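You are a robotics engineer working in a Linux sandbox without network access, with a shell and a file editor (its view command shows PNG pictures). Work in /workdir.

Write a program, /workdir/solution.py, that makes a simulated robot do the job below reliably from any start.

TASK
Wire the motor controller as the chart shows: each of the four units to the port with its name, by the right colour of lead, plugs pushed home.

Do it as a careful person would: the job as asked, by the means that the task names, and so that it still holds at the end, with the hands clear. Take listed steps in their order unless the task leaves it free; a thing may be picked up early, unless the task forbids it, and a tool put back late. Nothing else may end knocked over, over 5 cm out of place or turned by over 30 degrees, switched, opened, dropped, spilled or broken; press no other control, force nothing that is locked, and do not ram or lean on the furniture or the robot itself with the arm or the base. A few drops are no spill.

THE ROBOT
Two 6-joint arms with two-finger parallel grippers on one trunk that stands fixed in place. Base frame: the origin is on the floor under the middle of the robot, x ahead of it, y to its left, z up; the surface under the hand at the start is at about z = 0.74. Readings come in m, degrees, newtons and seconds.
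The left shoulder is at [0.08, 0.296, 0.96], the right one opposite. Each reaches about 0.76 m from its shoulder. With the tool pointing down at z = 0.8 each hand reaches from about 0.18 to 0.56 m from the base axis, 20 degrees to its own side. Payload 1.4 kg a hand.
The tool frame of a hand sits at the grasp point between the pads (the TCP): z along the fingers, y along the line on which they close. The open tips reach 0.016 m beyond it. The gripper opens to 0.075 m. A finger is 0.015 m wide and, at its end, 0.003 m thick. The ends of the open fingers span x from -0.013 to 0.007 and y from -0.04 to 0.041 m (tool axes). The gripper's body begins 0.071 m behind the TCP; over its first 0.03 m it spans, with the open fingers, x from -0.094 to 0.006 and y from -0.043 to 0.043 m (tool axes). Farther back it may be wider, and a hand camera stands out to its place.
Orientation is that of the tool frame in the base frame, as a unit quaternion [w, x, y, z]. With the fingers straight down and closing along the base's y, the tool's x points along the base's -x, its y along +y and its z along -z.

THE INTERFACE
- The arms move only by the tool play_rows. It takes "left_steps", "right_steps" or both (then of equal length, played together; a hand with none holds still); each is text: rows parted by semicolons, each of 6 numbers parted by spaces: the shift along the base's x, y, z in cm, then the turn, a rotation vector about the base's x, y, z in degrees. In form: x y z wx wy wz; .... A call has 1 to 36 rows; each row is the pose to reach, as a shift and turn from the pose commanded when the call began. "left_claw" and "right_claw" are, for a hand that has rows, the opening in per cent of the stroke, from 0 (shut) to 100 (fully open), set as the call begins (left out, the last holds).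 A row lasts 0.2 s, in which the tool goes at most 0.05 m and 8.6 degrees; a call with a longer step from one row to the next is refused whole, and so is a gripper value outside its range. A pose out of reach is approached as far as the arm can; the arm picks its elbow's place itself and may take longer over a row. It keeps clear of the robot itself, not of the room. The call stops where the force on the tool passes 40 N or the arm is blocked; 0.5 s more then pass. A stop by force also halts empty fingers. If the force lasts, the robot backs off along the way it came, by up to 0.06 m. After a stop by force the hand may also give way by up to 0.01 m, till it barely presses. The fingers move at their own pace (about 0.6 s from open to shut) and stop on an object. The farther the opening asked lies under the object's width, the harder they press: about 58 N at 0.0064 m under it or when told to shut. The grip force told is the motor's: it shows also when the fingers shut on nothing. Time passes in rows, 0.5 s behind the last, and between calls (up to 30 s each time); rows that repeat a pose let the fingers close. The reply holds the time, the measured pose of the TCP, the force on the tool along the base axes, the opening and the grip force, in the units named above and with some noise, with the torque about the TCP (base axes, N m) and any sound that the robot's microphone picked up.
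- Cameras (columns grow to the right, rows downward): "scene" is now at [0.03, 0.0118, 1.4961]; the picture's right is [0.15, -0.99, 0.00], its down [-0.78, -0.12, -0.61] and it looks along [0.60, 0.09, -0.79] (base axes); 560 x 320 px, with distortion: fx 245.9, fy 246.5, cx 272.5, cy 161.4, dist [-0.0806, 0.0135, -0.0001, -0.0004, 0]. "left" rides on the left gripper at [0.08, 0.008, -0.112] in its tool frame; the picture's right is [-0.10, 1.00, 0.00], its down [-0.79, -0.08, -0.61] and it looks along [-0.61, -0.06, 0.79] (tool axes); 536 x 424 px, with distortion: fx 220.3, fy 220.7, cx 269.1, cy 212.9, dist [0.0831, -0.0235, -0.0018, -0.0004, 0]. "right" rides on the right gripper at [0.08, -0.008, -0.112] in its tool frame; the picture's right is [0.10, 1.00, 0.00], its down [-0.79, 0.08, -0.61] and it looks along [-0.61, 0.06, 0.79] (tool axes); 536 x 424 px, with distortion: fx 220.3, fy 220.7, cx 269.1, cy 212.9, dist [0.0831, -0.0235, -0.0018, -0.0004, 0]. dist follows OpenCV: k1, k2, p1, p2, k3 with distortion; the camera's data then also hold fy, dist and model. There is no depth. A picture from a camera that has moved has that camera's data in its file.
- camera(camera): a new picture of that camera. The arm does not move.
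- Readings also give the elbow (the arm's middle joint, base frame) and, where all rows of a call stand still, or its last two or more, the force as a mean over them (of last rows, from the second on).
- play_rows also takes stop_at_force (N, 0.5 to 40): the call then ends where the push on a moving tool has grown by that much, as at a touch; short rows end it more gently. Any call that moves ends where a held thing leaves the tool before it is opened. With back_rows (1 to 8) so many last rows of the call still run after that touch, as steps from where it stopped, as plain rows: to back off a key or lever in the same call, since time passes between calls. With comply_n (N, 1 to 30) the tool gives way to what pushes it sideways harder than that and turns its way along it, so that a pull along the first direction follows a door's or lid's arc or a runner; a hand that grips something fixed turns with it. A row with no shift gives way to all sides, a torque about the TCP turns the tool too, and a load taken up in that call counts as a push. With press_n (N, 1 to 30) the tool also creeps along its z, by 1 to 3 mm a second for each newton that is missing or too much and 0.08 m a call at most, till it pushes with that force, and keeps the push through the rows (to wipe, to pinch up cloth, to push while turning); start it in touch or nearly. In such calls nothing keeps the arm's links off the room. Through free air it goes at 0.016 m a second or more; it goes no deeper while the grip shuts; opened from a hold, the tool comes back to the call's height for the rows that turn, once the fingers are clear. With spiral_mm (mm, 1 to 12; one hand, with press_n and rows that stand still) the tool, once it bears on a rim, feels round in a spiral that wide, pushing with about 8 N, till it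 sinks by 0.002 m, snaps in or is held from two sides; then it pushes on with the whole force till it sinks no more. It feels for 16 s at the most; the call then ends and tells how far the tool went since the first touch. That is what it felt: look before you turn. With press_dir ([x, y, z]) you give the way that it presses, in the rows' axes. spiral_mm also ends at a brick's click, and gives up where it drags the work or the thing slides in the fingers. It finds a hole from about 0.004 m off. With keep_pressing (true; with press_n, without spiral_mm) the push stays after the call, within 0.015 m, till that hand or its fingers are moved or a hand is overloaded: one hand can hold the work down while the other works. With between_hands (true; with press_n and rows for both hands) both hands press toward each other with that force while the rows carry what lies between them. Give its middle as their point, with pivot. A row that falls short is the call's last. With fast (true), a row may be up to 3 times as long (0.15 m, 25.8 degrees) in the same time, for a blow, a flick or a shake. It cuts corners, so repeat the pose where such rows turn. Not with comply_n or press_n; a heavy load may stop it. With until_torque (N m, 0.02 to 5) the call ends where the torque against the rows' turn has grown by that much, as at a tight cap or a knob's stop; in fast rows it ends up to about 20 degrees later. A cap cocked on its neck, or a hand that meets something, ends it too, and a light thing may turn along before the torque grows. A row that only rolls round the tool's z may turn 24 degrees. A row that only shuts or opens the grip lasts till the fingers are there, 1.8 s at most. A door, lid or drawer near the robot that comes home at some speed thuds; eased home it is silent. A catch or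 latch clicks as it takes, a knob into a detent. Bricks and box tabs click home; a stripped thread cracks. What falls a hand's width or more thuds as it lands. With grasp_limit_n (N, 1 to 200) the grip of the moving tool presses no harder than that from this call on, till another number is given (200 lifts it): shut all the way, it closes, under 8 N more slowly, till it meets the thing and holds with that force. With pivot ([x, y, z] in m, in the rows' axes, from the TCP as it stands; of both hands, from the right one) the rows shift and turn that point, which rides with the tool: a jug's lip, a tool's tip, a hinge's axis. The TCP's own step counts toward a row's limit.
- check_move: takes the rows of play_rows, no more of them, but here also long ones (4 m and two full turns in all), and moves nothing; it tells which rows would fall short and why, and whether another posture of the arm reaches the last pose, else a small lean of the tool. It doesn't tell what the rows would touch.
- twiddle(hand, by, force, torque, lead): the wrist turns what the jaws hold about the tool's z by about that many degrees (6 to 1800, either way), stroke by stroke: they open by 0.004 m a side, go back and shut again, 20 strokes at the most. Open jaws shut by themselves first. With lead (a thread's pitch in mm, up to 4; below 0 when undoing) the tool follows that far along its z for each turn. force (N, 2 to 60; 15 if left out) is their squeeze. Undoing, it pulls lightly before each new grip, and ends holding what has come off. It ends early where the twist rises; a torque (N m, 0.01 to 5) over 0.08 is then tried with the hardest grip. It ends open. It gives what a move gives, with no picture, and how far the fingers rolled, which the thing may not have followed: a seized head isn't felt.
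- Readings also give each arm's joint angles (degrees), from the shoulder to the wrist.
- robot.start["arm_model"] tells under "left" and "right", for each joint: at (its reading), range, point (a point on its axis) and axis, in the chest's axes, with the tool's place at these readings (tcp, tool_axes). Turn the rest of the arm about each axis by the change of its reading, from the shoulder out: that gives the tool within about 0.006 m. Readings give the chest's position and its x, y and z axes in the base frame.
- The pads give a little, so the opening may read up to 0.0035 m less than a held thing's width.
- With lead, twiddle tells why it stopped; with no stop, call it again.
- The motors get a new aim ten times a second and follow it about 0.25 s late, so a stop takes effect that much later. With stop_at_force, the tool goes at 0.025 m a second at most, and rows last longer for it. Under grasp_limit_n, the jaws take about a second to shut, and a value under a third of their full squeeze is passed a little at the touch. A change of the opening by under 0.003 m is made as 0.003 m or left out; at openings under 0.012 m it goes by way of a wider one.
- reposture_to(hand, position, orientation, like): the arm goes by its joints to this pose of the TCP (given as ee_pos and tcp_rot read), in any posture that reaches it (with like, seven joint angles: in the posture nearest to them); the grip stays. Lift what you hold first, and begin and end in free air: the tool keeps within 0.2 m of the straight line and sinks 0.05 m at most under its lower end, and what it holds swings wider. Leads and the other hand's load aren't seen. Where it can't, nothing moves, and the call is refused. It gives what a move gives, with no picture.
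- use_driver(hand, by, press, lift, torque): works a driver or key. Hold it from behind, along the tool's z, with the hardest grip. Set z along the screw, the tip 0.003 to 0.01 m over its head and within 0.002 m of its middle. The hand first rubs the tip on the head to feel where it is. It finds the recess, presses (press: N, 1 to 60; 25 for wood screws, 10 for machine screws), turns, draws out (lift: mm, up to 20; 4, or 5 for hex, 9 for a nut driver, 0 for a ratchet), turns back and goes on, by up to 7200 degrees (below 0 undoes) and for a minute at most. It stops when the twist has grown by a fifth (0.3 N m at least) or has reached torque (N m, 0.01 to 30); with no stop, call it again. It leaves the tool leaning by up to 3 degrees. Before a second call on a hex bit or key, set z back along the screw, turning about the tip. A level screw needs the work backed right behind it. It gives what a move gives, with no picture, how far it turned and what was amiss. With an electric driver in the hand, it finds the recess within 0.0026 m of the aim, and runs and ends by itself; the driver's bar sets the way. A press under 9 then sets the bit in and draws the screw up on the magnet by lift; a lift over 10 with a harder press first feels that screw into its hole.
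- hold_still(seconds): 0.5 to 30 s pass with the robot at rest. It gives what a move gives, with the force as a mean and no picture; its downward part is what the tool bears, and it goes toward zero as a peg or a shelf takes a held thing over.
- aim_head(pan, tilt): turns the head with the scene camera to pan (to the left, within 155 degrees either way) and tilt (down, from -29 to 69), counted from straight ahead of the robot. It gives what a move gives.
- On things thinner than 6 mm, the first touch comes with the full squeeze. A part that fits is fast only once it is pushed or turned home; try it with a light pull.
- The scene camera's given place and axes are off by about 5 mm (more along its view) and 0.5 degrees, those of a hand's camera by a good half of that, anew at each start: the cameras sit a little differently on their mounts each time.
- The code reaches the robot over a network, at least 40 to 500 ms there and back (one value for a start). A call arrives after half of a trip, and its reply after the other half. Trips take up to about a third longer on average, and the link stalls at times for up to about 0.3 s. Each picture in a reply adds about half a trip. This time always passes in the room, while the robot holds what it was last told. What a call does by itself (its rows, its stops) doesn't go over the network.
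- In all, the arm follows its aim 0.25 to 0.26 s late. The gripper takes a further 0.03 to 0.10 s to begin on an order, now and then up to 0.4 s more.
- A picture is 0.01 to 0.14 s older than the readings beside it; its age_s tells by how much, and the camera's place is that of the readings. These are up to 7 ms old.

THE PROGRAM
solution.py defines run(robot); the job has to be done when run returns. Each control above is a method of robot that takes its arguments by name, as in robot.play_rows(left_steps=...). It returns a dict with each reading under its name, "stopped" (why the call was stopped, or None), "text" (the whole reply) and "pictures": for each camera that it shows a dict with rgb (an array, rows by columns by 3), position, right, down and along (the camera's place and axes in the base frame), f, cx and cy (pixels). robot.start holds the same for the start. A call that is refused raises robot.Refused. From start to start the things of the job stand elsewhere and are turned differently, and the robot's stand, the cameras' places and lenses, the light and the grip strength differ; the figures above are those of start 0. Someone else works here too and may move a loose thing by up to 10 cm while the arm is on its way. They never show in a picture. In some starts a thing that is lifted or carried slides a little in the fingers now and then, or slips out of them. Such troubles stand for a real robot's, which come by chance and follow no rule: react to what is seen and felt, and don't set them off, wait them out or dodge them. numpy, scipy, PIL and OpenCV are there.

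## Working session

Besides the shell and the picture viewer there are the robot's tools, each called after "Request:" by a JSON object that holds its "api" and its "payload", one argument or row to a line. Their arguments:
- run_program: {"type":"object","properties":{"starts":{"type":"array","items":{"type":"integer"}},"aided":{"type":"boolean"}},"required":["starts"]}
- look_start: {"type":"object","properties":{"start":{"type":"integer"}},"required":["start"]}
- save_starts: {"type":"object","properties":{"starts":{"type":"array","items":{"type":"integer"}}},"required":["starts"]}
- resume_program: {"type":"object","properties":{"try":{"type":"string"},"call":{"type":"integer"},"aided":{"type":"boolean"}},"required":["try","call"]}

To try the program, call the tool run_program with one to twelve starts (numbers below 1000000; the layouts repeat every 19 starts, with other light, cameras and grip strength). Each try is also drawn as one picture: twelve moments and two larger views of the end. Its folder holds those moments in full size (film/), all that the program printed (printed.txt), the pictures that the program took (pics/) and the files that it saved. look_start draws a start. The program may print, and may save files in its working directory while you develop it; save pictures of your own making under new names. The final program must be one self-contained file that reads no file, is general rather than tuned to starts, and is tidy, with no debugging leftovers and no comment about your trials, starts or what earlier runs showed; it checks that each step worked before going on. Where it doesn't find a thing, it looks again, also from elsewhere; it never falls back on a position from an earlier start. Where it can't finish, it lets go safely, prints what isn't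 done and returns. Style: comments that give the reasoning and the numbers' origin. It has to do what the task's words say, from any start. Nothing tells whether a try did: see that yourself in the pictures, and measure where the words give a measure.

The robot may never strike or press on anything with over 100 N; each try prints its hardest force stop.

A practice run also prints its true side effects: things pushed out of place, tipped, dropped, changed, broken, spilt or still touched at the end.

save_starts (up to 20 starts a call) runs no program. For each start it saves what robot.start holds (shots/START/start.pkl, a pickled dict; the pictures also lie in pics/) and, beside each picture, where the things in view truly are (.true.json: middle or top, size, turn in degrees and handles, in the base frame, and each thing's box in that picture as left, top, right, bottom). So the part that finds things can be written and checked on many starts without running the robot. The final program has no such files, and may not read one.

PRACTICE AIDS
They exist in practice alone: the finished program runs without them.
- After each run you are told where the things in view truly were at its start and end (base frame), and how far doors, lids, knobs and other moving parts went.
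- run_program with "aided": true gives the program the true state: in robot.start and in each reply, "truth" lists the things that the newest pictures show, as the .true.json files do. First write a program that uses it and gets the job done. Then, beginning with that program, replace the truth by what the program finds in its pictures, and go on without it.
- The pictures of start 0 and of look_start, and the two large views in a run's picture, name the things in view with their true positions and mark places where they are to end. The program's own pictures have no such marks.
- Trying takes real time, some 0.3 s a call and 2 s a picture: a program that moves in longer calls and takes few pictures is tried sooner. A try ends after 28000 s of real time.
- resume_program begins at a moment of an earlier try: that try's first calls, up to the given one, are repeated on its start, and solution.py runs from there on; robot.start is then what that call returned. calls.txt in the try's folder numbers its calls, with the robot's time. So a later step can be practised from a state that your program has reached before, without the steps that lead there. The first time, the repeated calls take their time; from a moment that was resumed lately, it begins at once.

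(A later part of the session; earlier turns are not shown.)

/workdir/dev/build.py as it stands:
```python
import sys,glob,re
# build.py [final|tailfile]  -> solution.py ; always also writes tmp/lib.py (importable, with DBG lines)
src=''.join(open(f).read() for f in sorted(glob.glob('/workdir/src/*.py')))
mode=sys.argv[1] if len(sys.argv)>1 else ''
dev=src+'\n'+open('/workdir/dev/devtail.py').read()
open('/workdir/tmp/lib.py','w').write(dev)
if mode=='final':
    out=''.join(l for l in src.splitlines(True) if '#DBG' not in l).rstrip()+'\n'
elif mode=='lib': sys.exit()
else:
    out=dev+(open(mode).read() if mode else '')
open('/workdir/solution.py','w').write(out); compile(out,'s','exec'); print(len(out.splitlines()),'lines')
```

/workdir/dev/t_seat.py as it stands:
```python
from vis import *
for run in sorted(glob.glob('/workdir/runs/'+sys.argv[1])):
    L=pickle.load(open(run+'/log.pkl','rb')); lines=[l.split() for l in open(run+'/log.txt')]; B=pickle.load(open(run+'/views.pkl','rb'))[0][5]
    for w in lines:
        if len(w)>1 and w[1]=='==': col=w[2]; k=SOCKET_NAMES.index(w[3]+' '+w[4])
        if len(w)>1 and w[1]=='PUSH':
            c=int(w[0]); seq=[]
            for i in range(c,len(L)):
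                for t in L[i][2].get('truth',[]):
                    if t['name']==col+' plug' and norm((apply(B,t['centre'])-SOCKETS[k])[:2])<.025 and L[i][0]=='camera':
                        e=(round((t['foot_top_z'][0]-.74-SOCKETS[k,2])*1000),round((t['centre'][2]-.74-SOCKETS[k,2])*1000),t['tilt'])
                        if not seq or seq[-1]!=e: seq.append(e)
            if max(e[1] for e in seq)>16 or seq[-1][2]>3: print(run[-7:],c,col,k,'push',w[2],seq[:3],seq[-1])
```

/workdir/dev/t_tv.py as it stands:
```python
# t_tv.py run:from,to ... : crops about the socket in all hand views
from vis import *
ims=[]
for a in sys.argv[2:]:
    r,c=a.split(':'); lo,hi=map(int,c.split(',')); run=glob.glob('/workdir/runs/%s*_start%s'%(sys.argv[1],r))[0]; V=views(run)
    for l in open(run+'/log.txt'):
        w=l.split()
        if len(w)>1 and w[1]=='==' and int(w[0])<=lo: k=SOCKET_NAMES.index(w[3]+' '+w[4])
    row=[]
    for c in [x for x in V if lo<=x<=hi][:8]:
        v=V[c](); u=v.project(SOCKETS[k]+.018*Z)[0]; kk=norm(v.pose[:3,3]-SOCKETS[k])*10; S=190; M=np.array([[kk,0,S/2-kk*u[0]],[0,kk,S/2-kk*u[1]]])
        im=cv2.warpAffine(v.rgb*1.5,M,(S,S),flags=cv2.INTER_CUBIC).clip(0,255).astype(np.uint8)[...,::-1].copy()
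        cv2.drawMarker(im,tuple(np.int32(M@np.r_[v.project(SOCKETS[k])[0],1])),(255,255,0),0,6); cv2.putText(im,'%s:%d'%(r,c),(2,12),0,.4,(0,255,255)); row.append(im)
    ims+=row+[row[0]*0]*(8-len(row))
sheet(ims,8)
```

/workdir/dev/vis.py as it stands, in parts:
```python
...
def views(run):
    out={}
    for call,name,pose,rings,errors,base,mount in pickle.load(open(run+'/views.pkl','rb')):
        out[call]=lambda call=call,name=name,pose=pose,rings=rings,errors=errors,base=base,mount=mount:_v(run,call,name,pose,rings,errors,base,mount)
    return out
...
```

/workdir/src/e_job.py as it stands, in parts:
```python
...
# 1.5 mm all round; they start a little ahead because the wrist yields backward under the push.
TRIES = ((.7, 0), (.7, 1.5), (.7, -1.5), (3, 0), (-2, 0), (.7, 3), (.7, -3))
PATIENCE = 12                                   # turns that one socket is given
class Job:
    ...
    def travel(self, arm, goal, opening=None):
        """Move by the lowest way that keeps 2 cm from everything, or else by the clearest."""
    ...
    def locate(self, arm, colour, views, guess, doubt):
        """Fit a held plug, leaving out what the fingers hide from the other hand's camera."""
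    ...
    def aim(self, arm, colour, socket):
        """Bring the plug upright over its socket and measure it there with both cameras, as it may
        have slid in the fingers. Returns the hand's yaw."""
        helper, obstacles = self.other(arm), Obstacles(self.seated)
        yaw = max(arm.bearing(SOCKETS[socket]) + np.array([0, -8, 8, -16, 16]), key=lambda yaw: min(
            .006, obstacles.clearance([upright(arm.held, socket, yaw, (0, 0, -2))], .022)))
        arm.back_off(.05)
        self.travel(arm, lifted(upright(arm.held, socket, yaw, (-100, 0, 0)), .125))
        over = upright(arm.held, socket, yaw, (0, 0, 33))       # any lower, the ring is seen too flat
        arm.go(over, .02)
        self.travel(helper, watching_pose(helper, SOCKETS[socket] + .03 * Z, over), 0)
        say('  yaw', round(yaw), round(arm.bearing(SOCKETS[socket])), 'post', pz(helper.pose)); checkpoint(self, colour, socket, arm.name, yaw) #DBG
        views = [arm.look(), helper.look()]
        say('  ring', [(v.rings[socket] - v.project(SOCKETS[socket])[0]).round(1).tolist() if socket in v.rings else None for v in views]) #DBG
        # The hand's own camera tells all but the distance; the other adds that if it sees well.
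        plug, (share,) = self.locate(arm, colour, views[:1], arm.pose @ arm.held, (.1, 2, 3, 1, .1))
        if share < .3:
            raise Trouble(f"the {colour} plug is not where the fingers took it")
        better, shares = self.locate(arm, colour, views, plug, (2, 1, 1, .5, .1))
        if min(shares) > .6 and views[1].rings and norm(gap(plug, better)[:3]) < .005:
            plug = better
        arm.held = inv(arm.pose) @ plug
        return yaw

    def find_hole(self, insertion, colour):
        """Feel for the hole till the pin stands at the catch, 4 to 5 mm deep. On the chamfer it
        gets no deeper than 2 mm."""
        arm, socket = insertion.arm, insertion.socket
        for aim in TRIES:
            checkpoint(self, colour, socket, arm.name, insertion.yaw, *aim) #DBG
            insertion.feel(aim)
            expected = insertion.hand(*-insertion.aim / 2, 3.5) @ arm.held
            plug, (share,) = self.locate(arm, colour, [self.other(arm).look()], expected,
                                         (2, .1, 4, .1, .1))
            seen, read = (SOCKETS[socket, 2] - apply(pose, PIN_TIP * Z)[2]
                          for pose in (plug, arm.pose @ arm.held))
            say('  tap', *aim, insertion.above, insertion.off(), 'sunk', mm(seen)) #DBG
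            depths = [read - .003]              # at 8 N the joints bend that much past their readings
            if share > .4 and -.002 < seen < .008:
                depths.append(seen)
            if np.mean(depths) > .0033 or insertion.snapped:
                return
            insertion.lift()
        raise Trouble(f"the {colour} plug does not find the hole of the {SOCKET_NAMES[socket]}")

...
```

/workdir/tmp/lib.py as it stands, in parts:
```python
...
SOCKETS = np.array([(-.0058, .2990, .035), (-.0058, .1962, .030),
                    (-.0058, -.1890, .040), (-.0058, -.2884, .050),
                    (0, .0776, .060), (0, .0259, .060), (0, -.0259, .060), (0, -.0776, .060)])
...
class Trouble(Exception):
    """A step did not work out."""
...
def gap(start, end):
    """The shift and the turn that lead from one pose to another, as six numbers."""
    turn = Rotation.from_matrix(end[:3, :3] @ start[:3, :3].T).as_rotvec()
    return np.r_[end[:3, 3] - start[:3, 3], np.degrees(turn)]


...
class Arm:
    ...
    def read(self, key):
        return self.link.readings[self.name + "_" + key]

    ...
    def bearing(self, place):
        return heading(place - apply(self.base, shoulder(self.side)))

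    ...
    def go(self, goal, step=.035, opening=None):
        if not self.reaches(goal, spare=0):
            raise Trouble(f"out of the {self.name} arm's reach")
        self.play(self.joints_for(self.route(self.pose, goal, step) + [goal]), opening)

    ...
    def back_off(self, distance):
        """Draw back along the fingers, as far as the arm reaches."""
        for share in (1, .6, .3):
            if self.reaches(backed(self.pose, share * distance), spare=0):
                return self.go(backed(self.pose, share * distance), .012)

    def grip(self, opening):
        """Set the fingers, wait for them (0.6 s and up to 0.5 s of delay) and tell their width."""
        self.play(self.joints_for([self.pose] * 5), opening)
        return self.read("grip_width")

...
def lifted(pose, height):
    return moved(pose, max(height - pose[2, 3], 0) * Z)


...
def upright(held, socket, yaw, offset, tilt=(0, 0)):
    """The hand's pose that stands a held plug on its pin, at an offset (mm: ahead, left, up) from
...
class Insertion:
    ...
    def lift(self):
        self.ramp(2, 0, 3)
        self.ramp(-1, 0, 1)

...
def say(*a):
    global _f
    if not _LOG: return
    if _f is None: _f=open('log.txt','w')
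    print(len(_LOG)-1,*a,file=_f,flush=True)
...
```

Request:
{"api": "run_program", "payload": {
  "starts": [24,28,31,32,37,15,17,1,2,8],
  "aided": true
}}

```text
start 24: the program ran to its end; ended at 769 s after 384 calls; force stops 0; side effects: none; picture: runs/027_start24/film.png
truly, at the start (base frame, m): yellow lead middle [0.387, -0.095, 0.743]; yellow plug middle [0.421, 0.168, 0.747], turned 164.0 degrees; yellow plug middle [0.353, -0.358, 0.747], turned 1.0 degrees; red lead middle [0.305, -0.09, 0.743]; red plug middle [0.338, 0.173, 0.747], turned 1.0 degrees; red plug middle [0.272, -0.353, 0.747], turned 165.0 degrees; blue lead middle [0.378, 0.05, 0.743]; blue plug middle [0.403, 0.313, 0.747], turned 5.0 degrees; blue plug middle [0.308, -0.202, 0.747], turned 145.0 degrees; green lead middle [0.45, 0.106, 0.743]; green plug middle [0.463, 0.371, 0.747], turned 5.0 degrees; green plug middle [0.437, -0.158, 0.747], turned 5.0 degrees
truly, at the end (base frame, m): yellow lead middle [0.506, 0.153, 0.803]; yellow plug middle [0.527, 0.31, 0.79], turned -90.0 degrees; yellow plug middle [0.533, 0.036, 0.815], turned -150.0 degrees; red lead middle [0.582, -0.091, 0.866]; red plug middle [0.533, 0.088, 0.815], turned -16.0 degrees; red plug middle [0.527, -0.28, 0.805], turned -177.0 degrees; blue lead middle [0.497, 0.07, 0.8]; blue plug middle [0.527, 0.207, 0.785], turned -11.0 degrees; blue plug middle [0.533, -0.068, 0.816], turned -159.0 degrees; green lead middle [0.487, -0.074, 0.806]; green plug middle [0.533, -0.016, 0.815], turned -34.0 degrees; green plug middle [0.527, -0.18, 0.795], turned -166.0 degrees
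All eight plugs are home.

start 28: the program ran to its end; ended at 639 s after 369 calls; force stops 0; side effects: none; picture: runs/027_start28/film.png
truly, at the start (base frame, m): yellow lead middle [0.413, -0.116, 0.743]; yellow plug middle [0.396, 0.148, 0.747], turned 176.0 degrees; yellow plug middle [0.431, -0.381, 0.747], turned 12.0 degrees; red lead middle [0.348, -0.086, 0.743]; red plug middle [0.324, 0.178, 0.747], turned 179.0 degrees; red plug middle [0.363, -0.35, 0.747], turned 11.0 degrees; blue lead middle [0.358, 0.056, 0.743]; blue plug middle [0.334, 0.32, 0.747], turned 13.0 degrees; blue plug middle [0.382, -0.208, 0.747], turned 177.0 degrees; green lead middle [0.459, 0.142, 0.743]; green plug middle [0.45, 0.406, 0.747], turned 10.0 degrees; green plug middle [0.469, -0.123, 0.747], turned 10.0 degrees
truly, at the end (base frame, m): yellow lead middle [0.534, 0.121, 0.832]; yellow plug middle [0.528, 0.31, 0.79], turned 32.0 degrees; yellow plug middle [0.533, 0.036, 0.815], turned -154.0 degrees; red lead middle [0.575, -0.111, 0.879]; red plug middle [0.533, 0.088, 0.815], turned -25.0 degrees; red plug middle [0.527, -0.28, 0.805], turned 97.0 degrees; blue lead middle [0.528, 0.038, 0.835]; blue plug middle [0.527, 0.207, 0.785], turned -10.0 degrees; blue plug middle [0.533, -0.068, 0.815], turned 119.0 degrees; green lead middle [0.538, -0.037, 0.837]; green plug middle [0.533, -0.016, 0.815], turned -32.0 degrees; green plug middle [0.527, -0.18, 0.796], turned -179.0 degrees
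All eight plugs are home.

start 31: the program ran to its end; ended at 635 s after 355 calls; force stops 0; side effects: none; picture: runs/027_start31/film.png
truly, at the start (base frame, m): yellow lead middle [0.405, 0.047, 0.743]; yellow plug middle [0.4, 0.312, 0.747], turned 173.0 degrees; yellow plug middle [0.409, -0.217, 0.747], turned 9.0 degrees; red lead middle [0.299, -0.015, 0.743]; red plug middle [0.313, 0.249, 0.747], turned 169.0 degrees; red plug middle [0.286, -0.28, 0.747], turned 5.0 degrees; blue lead middle [0.351, 0.032, 0.743]; blue plug middle [0.356, 0.297, 0.747], turned 7.0 degrees; blue plug middle [0.347, -0.233, 0.747], turned 171.0 degrees; green lead middle [0.441, 0.04, 0.743]; green plug middle [0.441, 0.305, 0.747], turned 8.0 degrees; green plug middle [0.441, -0.225, 0.747], turned 8.0 degrees
truly, at the end (base frame, m): yellow lead middle [0.603, 0.171, 0.877]; yellow plug middle [0.527, 0.31, 0.79], turned -81.0 degrees; yellow plug middle [0.533, 0.036, 0.815], turned -154.0 degrees; red lead middle [0.568, -0.11, 0.894]; red plug middle [0.533, 0.088, 0.815], turned -24.0 degrees; red plug middle [0.527, -0.28, 0.805], turned 150.0 degrees; blue lead middle [0.506, 0.076, 0.8]; blue plug middle [0.527, 0.207, 0.785], turned 19.0 degrees; blue plug middle [0.533, -0.068, 0.815], turned -155.0 degrees; green lead middle [0.547, -0.046, 0.841]; green plug middle [0.533, -0.016, 0.816], turned -36.0 degrees; green plug middle [0.527, -0.18, 0.795], turned 25.0 degrees
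All eight plugs are home.

start 32: the program ran to its end; ended at 971 s after 515 calls; force stops 1, the hardest at 44 N; side effects: none; picture: runs/027_start32/film.png
truly, at the start (base frame, m): yellow lead middle [0.409, 0.153, 0.743]; yellow plug middle [0.402, 0.415, 0.747], turned 5.0 degrees; yellow plug middle [0.395, -0.107, 0.747], turned 176.0 degrees; red lead middle [0.318, 0.041, 0.743]; red plug middle [0.334, 0.305, 0.747], turned 168.0 degrees; red plug middle [0.303, -0.223, 0.747], turned 5.0 degrees; blue lead middle [0.417, -0.028, 0.744]; blue plug middle [0.369, 0.231, 0.747], turned -180.0 degrees; blue plug middle [0.46, -0.288, 0.747], turned 17.0 degrees; green lead middle [0.447, 0.12, 0.744]; green plug middle [0.433, 0.384, 0.747], turned 9.0 degrees; green plug middle [0.48, -0.142, 0.753], turned -90.0 degrees
truly, at the end (base frame, m): yellow lead middle [0.495, 0.211, 0.797]; yellow plug middle [0.527, 0.36, 0.79], turned 9.0 degrees; yellow plug middle [0.533, 0.085, 0.815], turned -142.0 degrees; red lead middle [0.544, -0.062, 0.884]; red plug middle [0.533, 0.138, 0.815], turned -17.0 degrees; red plug middle [0.527, -0.23, 0.805], turned 100.0 degrees; blue lead middle [0.519, 0.12, 0.823]; blue plug middle [0.527, 0.257, 0.785], turned 60.0 degrees; blue plug middle [0.533, -0.018, 0.815], turned -146.0 degrees; green lead middle [0.544, 0.016, 0.841]; green plug middle [0.527, -0.13, 0.795], turned 113.0 degrees
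Setback: stopped in row 3 (left hand): the force on the tool passed its limit at 44 N (the readings are from after the stop); the commanded pose is now the measured one.
Setback: the plug does not snap into the PEDAL unit.
All eight plugs are home.

start 37: the program ran to its end; ended at 664 s after 371 calls; force stops 0; side effects: none; picture: runs/027_start37/film.png
truly, at the start (base frame, m): yellow lead middle [0.431, -0.086, 0.743]; yellow plug middle [0.479, 0.174, 0.747], turned 138.0 degrees; yellow plug middle [0.383, -0.347, 0.747], turned -2.0 degrees; red lead middle [0.35, -0.064, 0.743]; red plug middle [0.382, 0.199, 0.747], turned 165.0 degrees; red plug middle [0.319, -0.327, 0.747], turned 1.0 degrees; blue lead middle [0.33, 0.022, 0.743]; blue plug middle [0.361, 0.285, 0.747], turned 2.0 degrees; blue plug middle [0.3, -0.241, 0.747], turned 165.0 degrees; green lead middle [0.426, 0.163, 0.743]; green plug middle [0.41, 0.427, 0.747], turned 11.0 degrees; green plug middle [0.442, -0.102, 0.747], turned -168.0 degrees
truly, at the end (base frame, m): yellow lead middle [0.53, 0.174, 0.831]; yellow plug middle [0.527, 0.36, 0.79], turned 4.0 degrees; yellow plug middle [0.533, 0.086, 0.815], turned -151.0 degrees; red lead middle [0.578, -0.035, 0.872]; red plug middle [0.534, 0.138, 0.815], turned 60.0 degrees; red plug middle [0.527, -0.23, 0.805], turned -175.0 degrees; blue lead middle [0.501, 0.118, 0.801]; blue plug middle [0.527, 0.257, 0.785], turned -8.0 degrees; blue plug middle [0.533, -0.018, 0.815], turned -151.0 degrees; green lead middle [0.544, 0.014, 0.838]; green plug middle [0.533, 0.034, 0.815], turned -28.0 degrees; green plug middle [0.527, -0.13, 0.795], turned 112.0 degrees
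All eight plugs are home.

start 15: the program ran to its end; ended at 626 s after 356 calls; force stops 0; side effects: none; picture: runs/027_start15/film.png
truly, at the start (base frame, m): yellow lead middle [0.388, -0.107, 0.743]; yellow plug middle [0.41, 0.157, 0.747], turned 7.0 degrees; yellow plug middle [0.368, -0.371, 0.747], turned 4.0 degrees; red lead middle [0.299, -0.082, 0.743]; red plug middle [0.29, 0.183, 0.747], turned 174.0 degrees; red plug middle [0.309, -0.346, 0.747], turned 10.0 degrees; blue lead middle [0.357, 0.012, 0.743]; blue plug middle [0.349, 0.276, 0.747], turned 10.0 degrees; blue plug middle [0.365, -0.253, 0.747], turned 174.0 degrees; green lead middle [0.41, 0.011, 0.743]; green plug middle [0.391, 0.275, 0.747], turned 12.0 degrees; green plug middle [0.428, -0.253, 0.747], turned 12.0 degrees
truly, at the end (base frame, m): yellow lead middle [0.538, 0.074, 0.828]; yellow plug middle [0.527, 0.26, 0.79], turned 84.0 degrees; yellow plug middle [0.533, -0.014, 0.815], turned -150.0 degrees; red lead middle [0.577, -0.158, 0.882]; red plug middle [0.533, 0.038, 0.815], turned -27.0 degrees; red plug middle [0.527, -0.33, 0.805], turned 145.0 degrees; blue lead middle [0.53, 0.042, 0.836]; blue plug middle [0.528, 0.157, 0.785], turned 14.0 degrees; blue plug middle [0.533, -0.118, 0.815], turned -158.0 degrees; green lead middle [0.542, -0.095, 0.834]; green plug middle [0.533, -0.066, 0.815], turned -38.0 degrees; green plug middle [0.527, -0.23, 0.796], turned -52.0 degrees
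All eight plugs are home.

start 17: the program ran to its end; ended at 665 s after 354 calls; force stops 0; side effects: none; picture: runs/027_start17/film.png
truly, at the start (base frame, m): yellow lead middle [0.388, -0.033, 0.744]; yellow plug middle [0.389, 0.23, 0.747], turned -175.0 degrees; yellow plug middle [0.379, -0.297, 0.747], turned 6.0 degrees; red lead middle [0.321, 0.012, 0.743]; red plug middle [0.311, 0.276, 0.747], turned 174.0 degrees; red plug middle [0.332, -0.253, 0.747], turned 10.0 degrees; blue lead middle [0.395, -0.036, 0.743]; blue plug middle [0.35, 0.223, 0.747], turned 8.0 degrees; blue plug middle [0.445, -0.295, 0.747], turned -178.0 degrees; green lead middle [0.421, 0.079, 0.744]; green plug middle [0.439, 0.343, 0.747], turned 5.0 degrees; green plug middle [0.363, -0.176, 0.747], turned 151.0 degrees
truly, at the end (base frame, m): yellow lead middle [0.603, 0.173, 0.876]; yellow plug middle [0.527, 0.31, 0.79], turned -79.0 degrees; yellow plug middle [0.533, 0.036, 0.815], turned -153.0 degrees; red lead middle [0.574, -0.107, 0.888]; red plug middle [0.533, 0.088, 0.815], turned -23.0 degrees; red plug middle [0.527, -0.28, 0.805], turned 154.0 degrees; blue lead middle [0.503, 0.069, 0.803]; blue plug middle [0.527, 0.207, 0.785], turned -9.0 degrees; blue plug middle [0.533, -0.068, 0.815], turned -150.0 degrees; green lead middle [0.612, -0.083, 0.856]; green plug middle [0.533, -0.016, 0.815], turned -31.0 degrees; green plug middle [0.527, -0.18, 0.795], turned -68.0 degrees
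All eight plugs are home.

start 1: the program ran to its end; ended at 895 s after 492 calls; force stops 0; side effects: none; picture: runs/027_start1/film.png
truly, at the start (base frame, m): yellow lead middle [0.384, 0.02, 0.743]; yellow plug middle [0.389, 0.285, 0.747], turned 170.0 degrees; yellow plug middle [0.381, -0.245, 0.747], turned 10.0 degrees; red lead middle [0.304, 0.082, 0.743]; red plug middle [0.33, 0.346, 0.747], turned 104.0 degrees; red plug middle [0.28, -0.182, 0.747], turned 4.0 degrees; blue lead middle [0.353, 0.168, 0.743]; blue plug middle [0.347, 0.431, 0.747], turned 12.0 degrees; blue plug middle [0.302, -0.088, 0.747], turned 147.0 degrees; green lead middle [0.419, 0.088, 0.743]; green plug middle [0.421, 0.353, 0.747], turned 7.0 degrees; green plug middle [0.416, -0.177, 0.747], turned 7.0 degrees; wiring chart middle [0.753, 0.136, 0.873], turned -90.0 degrees
truly, at the end (base frame, m): yellow lead middle [0.602, 0.23, 0.879]; yellow plug middle [0.528, 0.36, 0.79], turned -27.0 degrees; yellow plug middle [0.533, 0.086, 0.815], turned -148.0 degrees; red lead middle [0.571, -0.059, 0.891]; red plug middle [0.533, 0.138, 0.815], turned -21.0 degrees; red plug middle [0.528, -0.23, 0.806], turned 158.0 degrees; blue lead middle [0.498, 0.097, 0.807]; blue plug middle [0.527, 0.257, 0.785], turned 1.0 degrees; green lead middle [0.55, 0.012, 0.84]; green plug middle [0.533, 0.034, 0.815], turned -30.0 degrees; green plug middle [0.527, -0.13, 0.795], turned 22.0 degrees
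Setback: the blue plug does not find the hole of the KEYS port.
All eight plugs are home.

start 2: the program ran to its end; ended at 775 s after 364 calls; force stops 0; side effects: none; picture: runs/027_start2/film.png
truly, at the start (base frame, m): yellow lead middle [0.408, -0.102, 0.743]; yellow plug middle [0.396, 0.162, 0.747], turned 174.0 degrees; yellow plug middle [0.42, -0.367, 0.747], turned 11.0 degrees; red lead middle [0.314, -0.152, 0.743]; red plug middle [0.296, 0.112, 0.747], turned 176.0 degrees; red plug middle [0.333, -0.416, 0.747], turned 12.0 degrees; blue lead middle [0.354, -0.022, 0.743]; blue plug middle [0.347, 0.242, 0.747], turned 10.0 degrees; blue plug middle [0.363, -0.287, 0.747], turned 174.0 degrees; green lead middle [0.428, 0.007, 0.743]; green plug middle [0.415, 0.272, 0.747], turned 11.0 degrees; green plug middle [0.441, -0.257, 0.747], turned 11.0 degrees
truly, at the end (base frame, m): yellow lead middle [0.533, 0.085, 0.832]; yellow plug middle [0.528, 0.26, 0.791], turned -126.0 degrees; yellow plug middle [0.533, -0.014, 0.816], turned -151.0 degrees; red lead middle [0.548, -0.16, 0.861]; red plug middle [0.533, 0.038, 0.815], turned -30.0 degrees; red plug middle [0.527, -0.33, 0.805], turned 165.0 degrees; blue lead middle [0.569, 0.039, 0.831]; blue plug middle [0.528, 0.157, 0.785], turned 14.0 degrees; blue plug middle [0.533, -0.118, 0.815], turned -159.0 degrees; green lead middle [0.55, -0.091, 0.84]; green plug middle [0.533, -0.066, 0.815], turned -37.0 degrees; green plug middle [0.527, -0.23, 0.795], turned 19.0 degrees
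All eight plugs are home.

start 8: the program ran to its end; ended at 642 s after 357 calls; force stops 0; side effects: none; picture: runs/027_start8/film.png
truly, at the start (base frame, m): yellow lead middle [0.399, -0.007, 0.743]; yellow plug middle [0.398, 0.258, 0.747], turned 172.0 degrees; yellow plug middle [0.4, -0.272, 0.747], turned 8.0 degrees; red lead middle [0.307, -0.066, 0.743]; red plug middle [0.283, 0.197, 0.747], turned 177.0 degrees; red plug middle [0.334, -0.33, 0.747], turned 14.0 degrees; blue lead middle [0.34, 0.112, 0.743]; blue plug middle [0.319, 0.376, 0.747], turned 13.0 degrees; blue plug middle [0.363, -0.151, 0.747], turned 177.0 degrees; green lead middle [0.428, 0.089, 0.743]; green plug middle [0.424, 0.353, 0.747], turned 9.0 degrees; green plug middle [0.432, -0.176, 0.747], turned 9.0 degrees
truly, at the end (base frame, m): yellow lead middle [0.598, 0.166, 0.836]; yellow plug middle [0.528, 0.31, 0.79], turned -81.0 degrees; yellow plug middle [0.533, 0.036, 0.815], turned -153.0 degrees; red lead middle [0.574, -0.109, 0.887]; red plug middle [0.533, 0.088, 0.815], turned -24.0 degrees; red plug middle [0.527, -0.28, 0.805], turned 150.0 degrees; blue lead middle [0.493, 0.063, 0.811]; blue plug middle [0.527, 0.207, 0.785], turned -14.0 degrees; blue plug middle [0.533, -0.068, 0.816], turned 144.0 degrees; green lead middle [0.549, -0.035, 0.84]; green plug middle [0.533, -0.016, 0.815], turned -32.0 degrees; green plug middle [0.527, -0.18, 0.796], turned 105.0 degrees
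All eight plugs are home.
```

```bash
cd /workdir; python dev/tr.py '027*'; cd dev; python t_seat.py '027*'; cd ..; grep -h PUSH runs/027*/log.txt | sed 's/.*\[\(.*\)\]/\1/' | python -c "
import sys,numpy as np
F=np.array([[float(x) for x in l.split()] for l in sys.stdin]); print(np.percentile(np.linalg.norm(F,axis=1),(0,10,50,90,100)))"
```

```text
1 gp:t17 gu:t13 yp:t17 yu:t17 bu:t13 bp:ttttttt!NOHOLE@345L bp:L bp:t23 rp:t13 ru:t13 2280s
2 gp:t13 gu:t17 yp:t23 yu:t20 bp:t17 bu:t13 rp:t20 ru:t17 1532s
8 gp:t17 gu:t17 yp:t13 yu:t13 bu:t13 bp:t17 rp:t17 ru:t13 1328s
15 gp:t17 gu:t17 yp:t13 yu:t13 bp:t17 bu:t17 rp:t20 ru:t13 1418s
17 gp:t17 gu:t13 yp:t17 yu:t17 bp:t13 bu:t17 rp:t13 ru:t17 1334s
24 gp:L gp:t17 gu:t17 yp:t17 yu:t13 bp:t13 bu:t13 ru:t13 rp:D rp:t17 1823s
28 gp:t20 gu:D gu:t13 yp:t17 yu:t13 bu:t13 bp:t17 rp:t17 ru:t13 1385s
31 gp:t13 gu:t17 yp:t20 yu:t17 bp:t17 bu:t17 rp:t13 ru:t13 1314s
32 gp:t17 gu:D gu:L gu:t17 yp:t17 yu:t13 bp:t13 bu:t!FORCE@320L bu:t17 rp:t17 ru:ttt23r!NOSNAP@459L ru:t13 2304s
37 gp:t17 gu:t13 yp:t17 yu:D yu:L yu:t13 bp:t17 bu:t17 ru:t13 rp:t13 1535s
start32 457 red 3 push 23r [(33, 57, 1), (-6, 19, 1), (-9, 15, 0)] (-9, 15, 0)
[13.92838828 16.58312395 19.13112647 20.39607805 21.02379604]
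```

```bash
cd /workdir; for s in 32:290,322 32:405,460 1:255,400; do r=${s%%:*}; a=${s#*:}; echo "## $r"; awk -v a=${a%,*} -v b=${a#*,} '$1>=a && $1<=b' runs/027_start$r/log.txt | grep -E 'tap|fit|TROUBLE|==|held|ring|yaw|PUSH|lay|grasp|survey' | cut -c1-110 | head -34; done; cd dev; python t_tv.py 027 32:303,320 32:420,460 1:272,345
```

```text
## 32
294   held 0.0133 [-0.5  0.  15. ] az 0 el 30.5
300   yaw -4 -4 post [  8.   29.5 182. ] az 39 el -45.8
302   ring [[0.1, -0.0], [0.0, 0.0]]
302     fit [0.  0.6 0. ] [ 0.1 -0. ] [0.36] TRUE [ -8.  -6. -11.] tilt 3
302     fit [-0.6  0.  11.1] [ 0. -0.] [0.79 1.  ] TRUE [-8. -6.  0.] tilt 3
318     fit [2.4 0.  3. ] [ 0. -0.] [0.56] TRUE [-6. -6.  0.] tilt 13
318   tap 0.7 0 [1.1 0.6 1.6] [  1.4   0.5 -10. ] sunk 6.5
319    ! play_rows stopped in row 3 (left hand): the force on the tool passed its limit at 44 N (the readings 
320 TROUBLE stopped in row 3 (left hand): the force on the tool passed its limit at 44 N (the readings are fro
322   lay [-115.  200.    8.] az 75 el 0.0 0.015
## 32
407   grasp right plug [-220.  -286.5   15.2] az -127 el -58.0
412   held 0.0148 [ 1.3  0.  10.9] az 0 el 31.9
416   yaw 10 10 post [  -9.8 -162.   200.8] az -37 el -45.3
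418   ring [[-0.0, -0.1], [-0.3, 0.0]]
418     fit [-0.  -0.5 -0.6] [-0.6 -0. ] [0.62] TRUE [ 1. -7.  0.] tilt 1
418     fit [ 0. -0. -0.] [-0.1  0. ] [0.62 0.8 ] TRUE [ 1. -7.  0.] tilt 1
427     fit [-2.3  0.  -3.1] [-0.  0.] [1.] TRUE [ 4. -8. -1.] tilt 11
427   tap 0.7 0 [ 0.9 -0.   0.9] [-0.5 -2.1 -4.5] sunk 0.4
438     fit [-2.3  0.  -0.8] [-0. -0.] [0.8] TRUE [ 4. -7.  1.] tilt 21
438   tap 0.7 1.5 [0.3 1.7 0.5] [ 0.1  0.3 -5.9] sunk 2.7
448     fit [ 0.8  0.  -2.7] [ 0. -0.] [0.29] TRUE [-2. -8. -3.] tilt 34
448   tap 0.7 -1.5 [ 0.3 -0.9  0.4] [-1.5 -2.3 -8.3] sunk 0.8
457   PUSH 23r [ -9.4  -3.4 -23. ] [ 4.  2. 18.]
459 TROUBLE the plug does not snap into the PEDAL unit
## 1
258   held 0.0137 [ 0.   0.  12.4] az 0 el 32.0
262   yaw -34 -34 post [ -15.5 -194.7  189.7] az 19 el -55.9
264   ring [None, [-0.1, 0.0]]
264     fit [ 0.  -0.6  1.2] [-0.  0.] [0.9] TRUE [-1. -2.  0.] tilt 0
264     fit [2.2 0.1 0.2] [-0. -0.] [0.88 0.96] TRUE [-3. -1.  1.] tilt 0
273     fit [-1.8 -0.  -5.2] [-0.  0.] [0.84] TRUE [-3. -0. -7.] tilt 4
273   tap 0.7 0 [ 0.8 -0.2  0.3] [-4.3 -1.3 -8.8] sunk -1.7
285     fit [-3.8 -0.  -4.4] [0. 0.] [0.62] TRUE [-4. -1. -5.] tilt 8
285   tap 0.7 1.5 [-2.2  0.4 -2.4] [-4.9  1.5 -6.2] sunk -0.9
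297     fit [-0.1 -0.  -4.8] [ 0. -0.] [0.79] TRUE [-3.  0. -6.] tilt 1
297   tap 0.7 -1.5 [ 1.6 -1.4  3.7] [-2.  -1.1 -9.2] sunk -1.3
309     fit [-1.6 -0.  -5.4] [0. 0.] [0.8] TRUE [-3. -0. -6.] tilt 0
309   tap 3 0 [-0.3  0.7 -2.4] [-0.9  0.5 -6.3] sunk -1.9
320     fit [-0.2 -0.  -3.7] [0. 0.] [0.85] TRUE [-3. -0. -4.] tilt 3
320   tap -2 0 [-2.6  0.4  1.1] [-4.1 -1.  -9. ] sunk -0.2
332     fit [ -0.9  -0.  -10.4] [0. 0.] [0.84] TRUE [-0.  2. -7.] tilt 3
332   tap 0.7 3 [3.8 5.1 7.1] [-2.2  3.9 -4.3] sunk -6.9
342     fit [ 1.6 -0.  -5. ] [ 0. -0.] [0.67] TRUE [-3.  1. -6.] tilt 4
342   tap 0.7 -3 [ 0.8 -3.5  0.4] [ 0.1 -1.9 -9.3] sunk -1.5
345 TROUBLE the blue plug does not find the hole of the KEYS port
347   lay [-115.  -50.    8.] az -95 el 0.0 0
361 survey r(-254,-242,-92) r(-207,288,83) b(-117,-49,-118) ev 2:0.47 6:0.49
361 == blue KEYS port
364   grasp right move [-116.3  -53.9   18. ] az 64 el -90.0
372   held 0.0131 [-2.6  0.  12.5] az 0 el 0.0
372   lay [-190. -150.    8.] az -75 el 0.0 0.015
381 survey r(-254,-242,-92) r(-207,288,83) b(-190,-144,-126) ev 2:0.46 6:0.49
381 == blue KEYS port
384   grasp left plug [-185.2 -140.8   15.2] az -125 el -58.0
388   held 0.0137 [0.9 0.  9.9] az 0 el 32.3
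394   yaw -26 -34 post [  26.3 -186.6  189.3] az 18 el -55.9
396   ring [None, [-0.2, 0.0]]
396     fit [-0.  -0.7 -0.1] [0. 0.] [0.9] TRUE [-2. -2.  1.] tilt 0
396     fit [1.8 0.2 0.4] [-0.2  0. ] [0.83 0.91] TRUE [-4. -1.  1.] tilt 0
```

View /workdir/tmp/a.png

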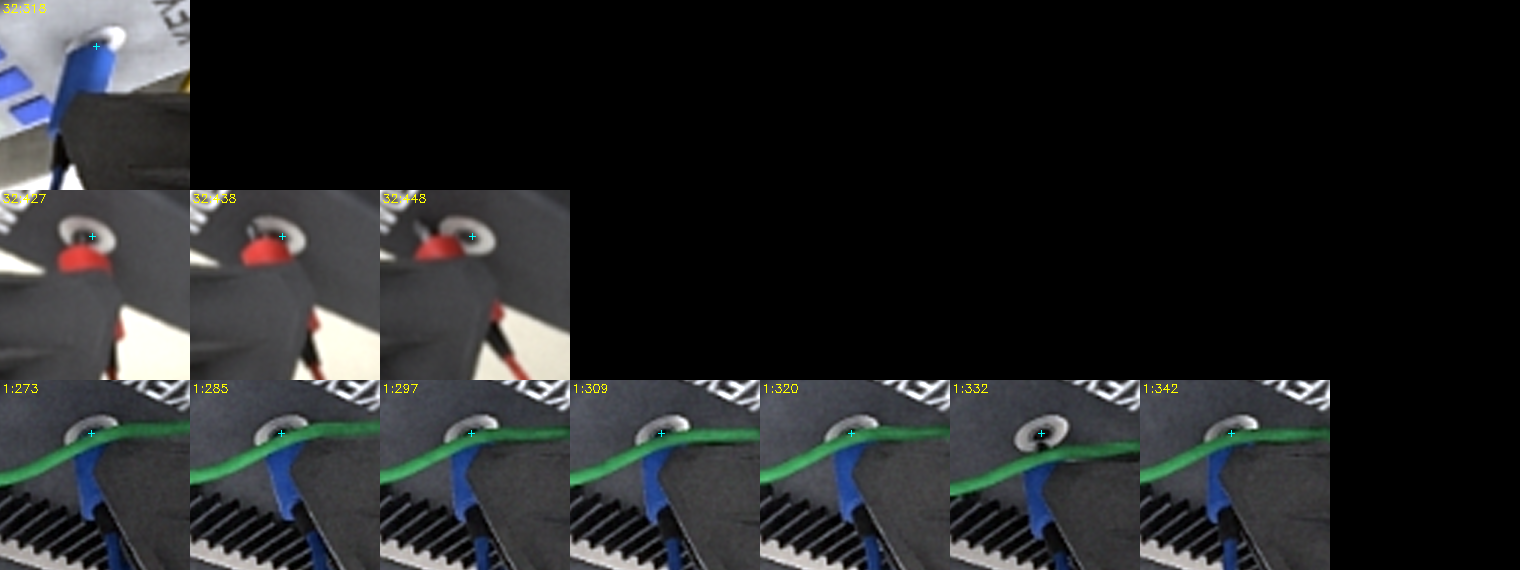

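```bash
cd /workdir; cat > dev/t_st.py <<'E'
import glob,re,sys,numpy as np
num=lambda s:[float(x) for x in re.findall(r'-?\d+\.?\d*',s)]
R=[]
for f in sorted(sum((glob.glob('/workdir/runs/%s/log.txt'%p) for p in sys.argv[1:]),[])):
    L=[l for l in open(f) if ' look ' not in l and '   !' not in l]
    for i,l in enumerate(L):
        w=l.split()
        if len(w)<2: continue
        if w[1]=='held': t=dict(run=f.split('/')[-2],call=int(w[0]),w=float(w[2]),taps=[],push=None)
        if w[1]=='ring': t['own']=num(L[i+1].split('TRUE')[0])[1:]; t['obs']=num(L[i+2].split('TRUE')[0])[1:]; R.append(t)
        if w[1]=='tap': v=num(l); t['taps'].append((-v[-2],v[-1],num(L[i-1])[-1]))
        if w[1]=='PUSH': t['push']=w[2]
print('width',dict(zip(*[a.tolist() for a in np.unique([round(t['w']*1000,1) for t in R],return_counts=True)])))
for t in R:
    if t['w']>.014: print(t['run'],t['call'],t['w'],t['own'][-1],t['taps'],t['push'])
print('own share',np.sort([t['own'][-1] for t in R])[:12]); print('own z',np.sort([t['own'][2] for t in R])[[0,1,2,3,-4,-3,-2,-1]])
H=np.array([t['taps'][-1] for t in R if t['push'] and t['run']>'027']); print('hit read',np.percentile(H[:,0],(0,3,10,50,90,100)),'seen',np.percentile(H[:,1],(0,3,10,50,90,100)))
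E
python dev/t_st.py '017*' '020*' '027*'
```

```text
width {13.1: 3, 13.2: 18, 13.3: 98, 13.4: 33, 13.5: 12, 13.6: 14, 13.7: 10, 13.8: 7, 13.9: 5, 14.2: 1, 14.4: 3, 14.5: 8, 14.6: 15, 14.7: 5, 14.8: 5, 14.9: 2, 15.2: 1}
017_start0 433 0.0146 0.79 [(6.0, 4.0, 1.0)] 0
017_start10 263 0.0148 0.6 [(5.6, 2.4, 1.0)] 2
017_start11 172 0.0145 0.79 [(6.6, 4.0, 2.0)] 0
017_start11 370 0.0145 0.67 [(3.6, 0.6, 1.0), (5.5, 1.7, 1.0)] 2
017_start13 340 0.0146 0.81 [(4.7, 4.0, 1.0)] 2
017_start16 103 0.0146 0.81 [(5.0, 1.8, 1.0)] 0
017_start18 337 0.0146 0.76 [(5.6, 4.0, 1.0)] 1
017_start3 153 0.0152 0.71 [(4.7, 1.4, 1.0)] 3
017_start3 443 0.0149 0.67 [(4.3, -0.1, 1.0), (4.2, -0.8, 1.0), (5.7, 1.3, 1.0)] 1
017_start4 142 0.0147 0.71 [(4.5, -0.5, 1.0), (3.7, -1.3, 1.0), (4.7, 1.4, 1.0)] 2
017_start7 239 0.0145 0.6 [(5.7, -16.0, 8.0), (4.6, -16.7, 8.0), (6.1, -16.1, 9.0), (4.4, -14.5, 9.0), (5.1, -16.0, 8.0), (3.7, -17.7, 9.0), (6.4, -17.8, 8.0)] None
017_start7 413 0.0145 0.71 [(5.3, 3.0, 1.0)] 1
017_start9 168 0.0146 0.79 [(6.4, 4.7, 1.0)] 0
017_start9 236 0.0146 0.74 [(6.3, 4.0, 1.0)] 0
017_start9 305 0.0146 0.81 [(5.7, 4.9, 1.0)] 0
020_start12 323 0.0147 0.62 [(5.4, 1.6, 1.0)] 2
020_start12 391 0.0145 0.74 [(3.0, 0.2, 5.0), (3.8, -0.1, 5.0), (4.9, 2.0, 5.0)] 2
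020_start13 278 0.0144 0.79 [(4.8, 1.8, 3.0)] 2
020_start13 353 0.0149 0.69 [(5.4, 3.1, 1.0)] 1
020_start13 401 0.0142 0.74 [(6.0, 1.9, 0.0)] 0
020_start16 104 0.0146 0.83 [(5.8, 1.6, 1.0)] 0
020_start16 186 0.0146 0.76 [(5.7, 4.0, 2.0)] 1
020_start18 390 0.0146 0.81 [(2.7, 0.6, 1.0), (6.4, 4.2, 1.0)] 1
020_start7 414 0.0145 0.79 [(5.4, 2.7, 1.0)] 1
020_start9 390 0.0146 0.88 [(6.7, 3.5, 2.0)] 0
027_start1 187 0.0148 0.6 [(8.0, 5.5, 1.0)] 17
027_start1 463 0.0146 0.69 [(7.8, 5.6, 2.0)] 13
027_start15 108 0.0147 0.74 [(7.8, 5.8, 5.0)] 17
027_start15 255 0.0147 0.74 [(8.4, 5.8, 2.0)] 17
027_start15 329 0.0147 0.71 [(7.9, 6.8, 1.0)] 13
027_start17 325 0.0144 0.74 [(8.0, 5.9, 1.0)] 17
027_start2 184 0.0146 0.71 [(5.7, 4.0, 2.0)] 20
027_start2 257 0.0146 0.69 [(7.8, 5.2, 1.0)] 13
027_start28 197 0.0145 0.79 [(8.5, 6.6, 2.0)] 13
027_start31 257 0.0148 0.79 [(7.7, 4.8, 0.0)] 17
027_start31 329 0.0146 0.69 [(8.1, 6.3, 1.0)] 13
027_start32 342 0.0144 0.79 [(7.9, 6.2, 2.0)] 17
027_start32 412 0.0148 0.62 [(4.5, 0.4, 11.0), (5.9, 2.7, 21.0), (8.3, 0.8, 34.0)] 23r
027_start8 254 0.0145 0.79 [(7.4, 5.2, 2.0)] 17
027_start8 326 0.0148 0.79 [(7.9, 6.6, 1.0)] 13
own share [0.36 0.5  0.57 0.57 0.6  0.6  0.6  0.6  0.6  0.6  0.62 0.62]
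own z [-3.4 -1.5 -1.3 -1.3  2.2  2.3  3.7  5.2]
hit read [ 5.7   6.54  7.2   8.    9.   11.4 ] seen [0.8  3.24 4.5  5.6  6.6  9.2 ]
```

```bash
cd /workdir; python - <<'E'
s=open('src/e_job.py').read()
a=s.index("        # The hand's own camera tells all"); b=s.index("        arm.held = inv(arm.pose) @ plug\n        return yaw")
s=s[:a]+'''        # The hand's own camera tells all but the distance; the other adds that if it sees well.
        taken = arm.pose @ arm.held
        plug, (share,) = self.locate(arm, colour, views[:1], taken, (.1, 2, 3, 1, .1))
        better, shares = self.locate(arm, colour, views, plug, (2, 1, 3, .5, .1))
        if min(shares) > .6 and views[1].rings and abs((inv(plug) @ better)[0, 3]) < .004:
            plug, share = better, shares[0]
        if share < .45 or norm(gap(taken, plug)[:3]) > .007:    # held by its end, it would pivot
            raise Trouble(f"the {colour} plug is not where the fingers took it")
'''+s[b:]
a=s.index("            depths = [read - .003]"); b=s.index("                return\n            insertion.lift()")
s=s[:a]+'''            felt = read - .0025                 # at 8 N the joints bend that much past their readings
            depth = (felt + seen) / 2 if share > .4 and -.002 < seen < .008 else felt
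            if depth > .0035 or felt > .005 or insertion.snapped:
'''+s[b:]
s=s.replace(", (-2, 0), (.7, 3), (.7, -3))",", (-2, 0))")
open('src/e_job.py','w').write(s)
E
cat > dev/inject.py <<'E'
_aim=Job.aim; _rng=[]; _drops=[]
def _aim2(self,arm,colour,socket):
    if not _rng: _rng.append(np.random.default_rng(int(abs(self.base[0,3])*1e7)))
    if len(_drops)>=3 or socket in _drops or _rng[0].random()>.4: return _aim(self,arm,colour,socket)
    _drops.append(socket); yaw=arm.bearing(SOCKETS[socket]); back=_rng[0].choice([0,0,30,60])
    arm.back_off(.05); self.travel(arm, lifted(upright(arm.held, socket, yaw, (-100, 0, 0)), .125)); arm.go(upright(arm.held, socket, yaw, (-back, 0, 40)), .02)
    arm.grip(.03); say('DROP',back); raise Trouble('injected: it leaves')
Job.aim=_aim2
print=lambda *a,_p=print:None if 'Setback' in str(a[0]) else _p(*a)
E
python dev/build.py dev/inject.py
```

```text
1349 lines
```

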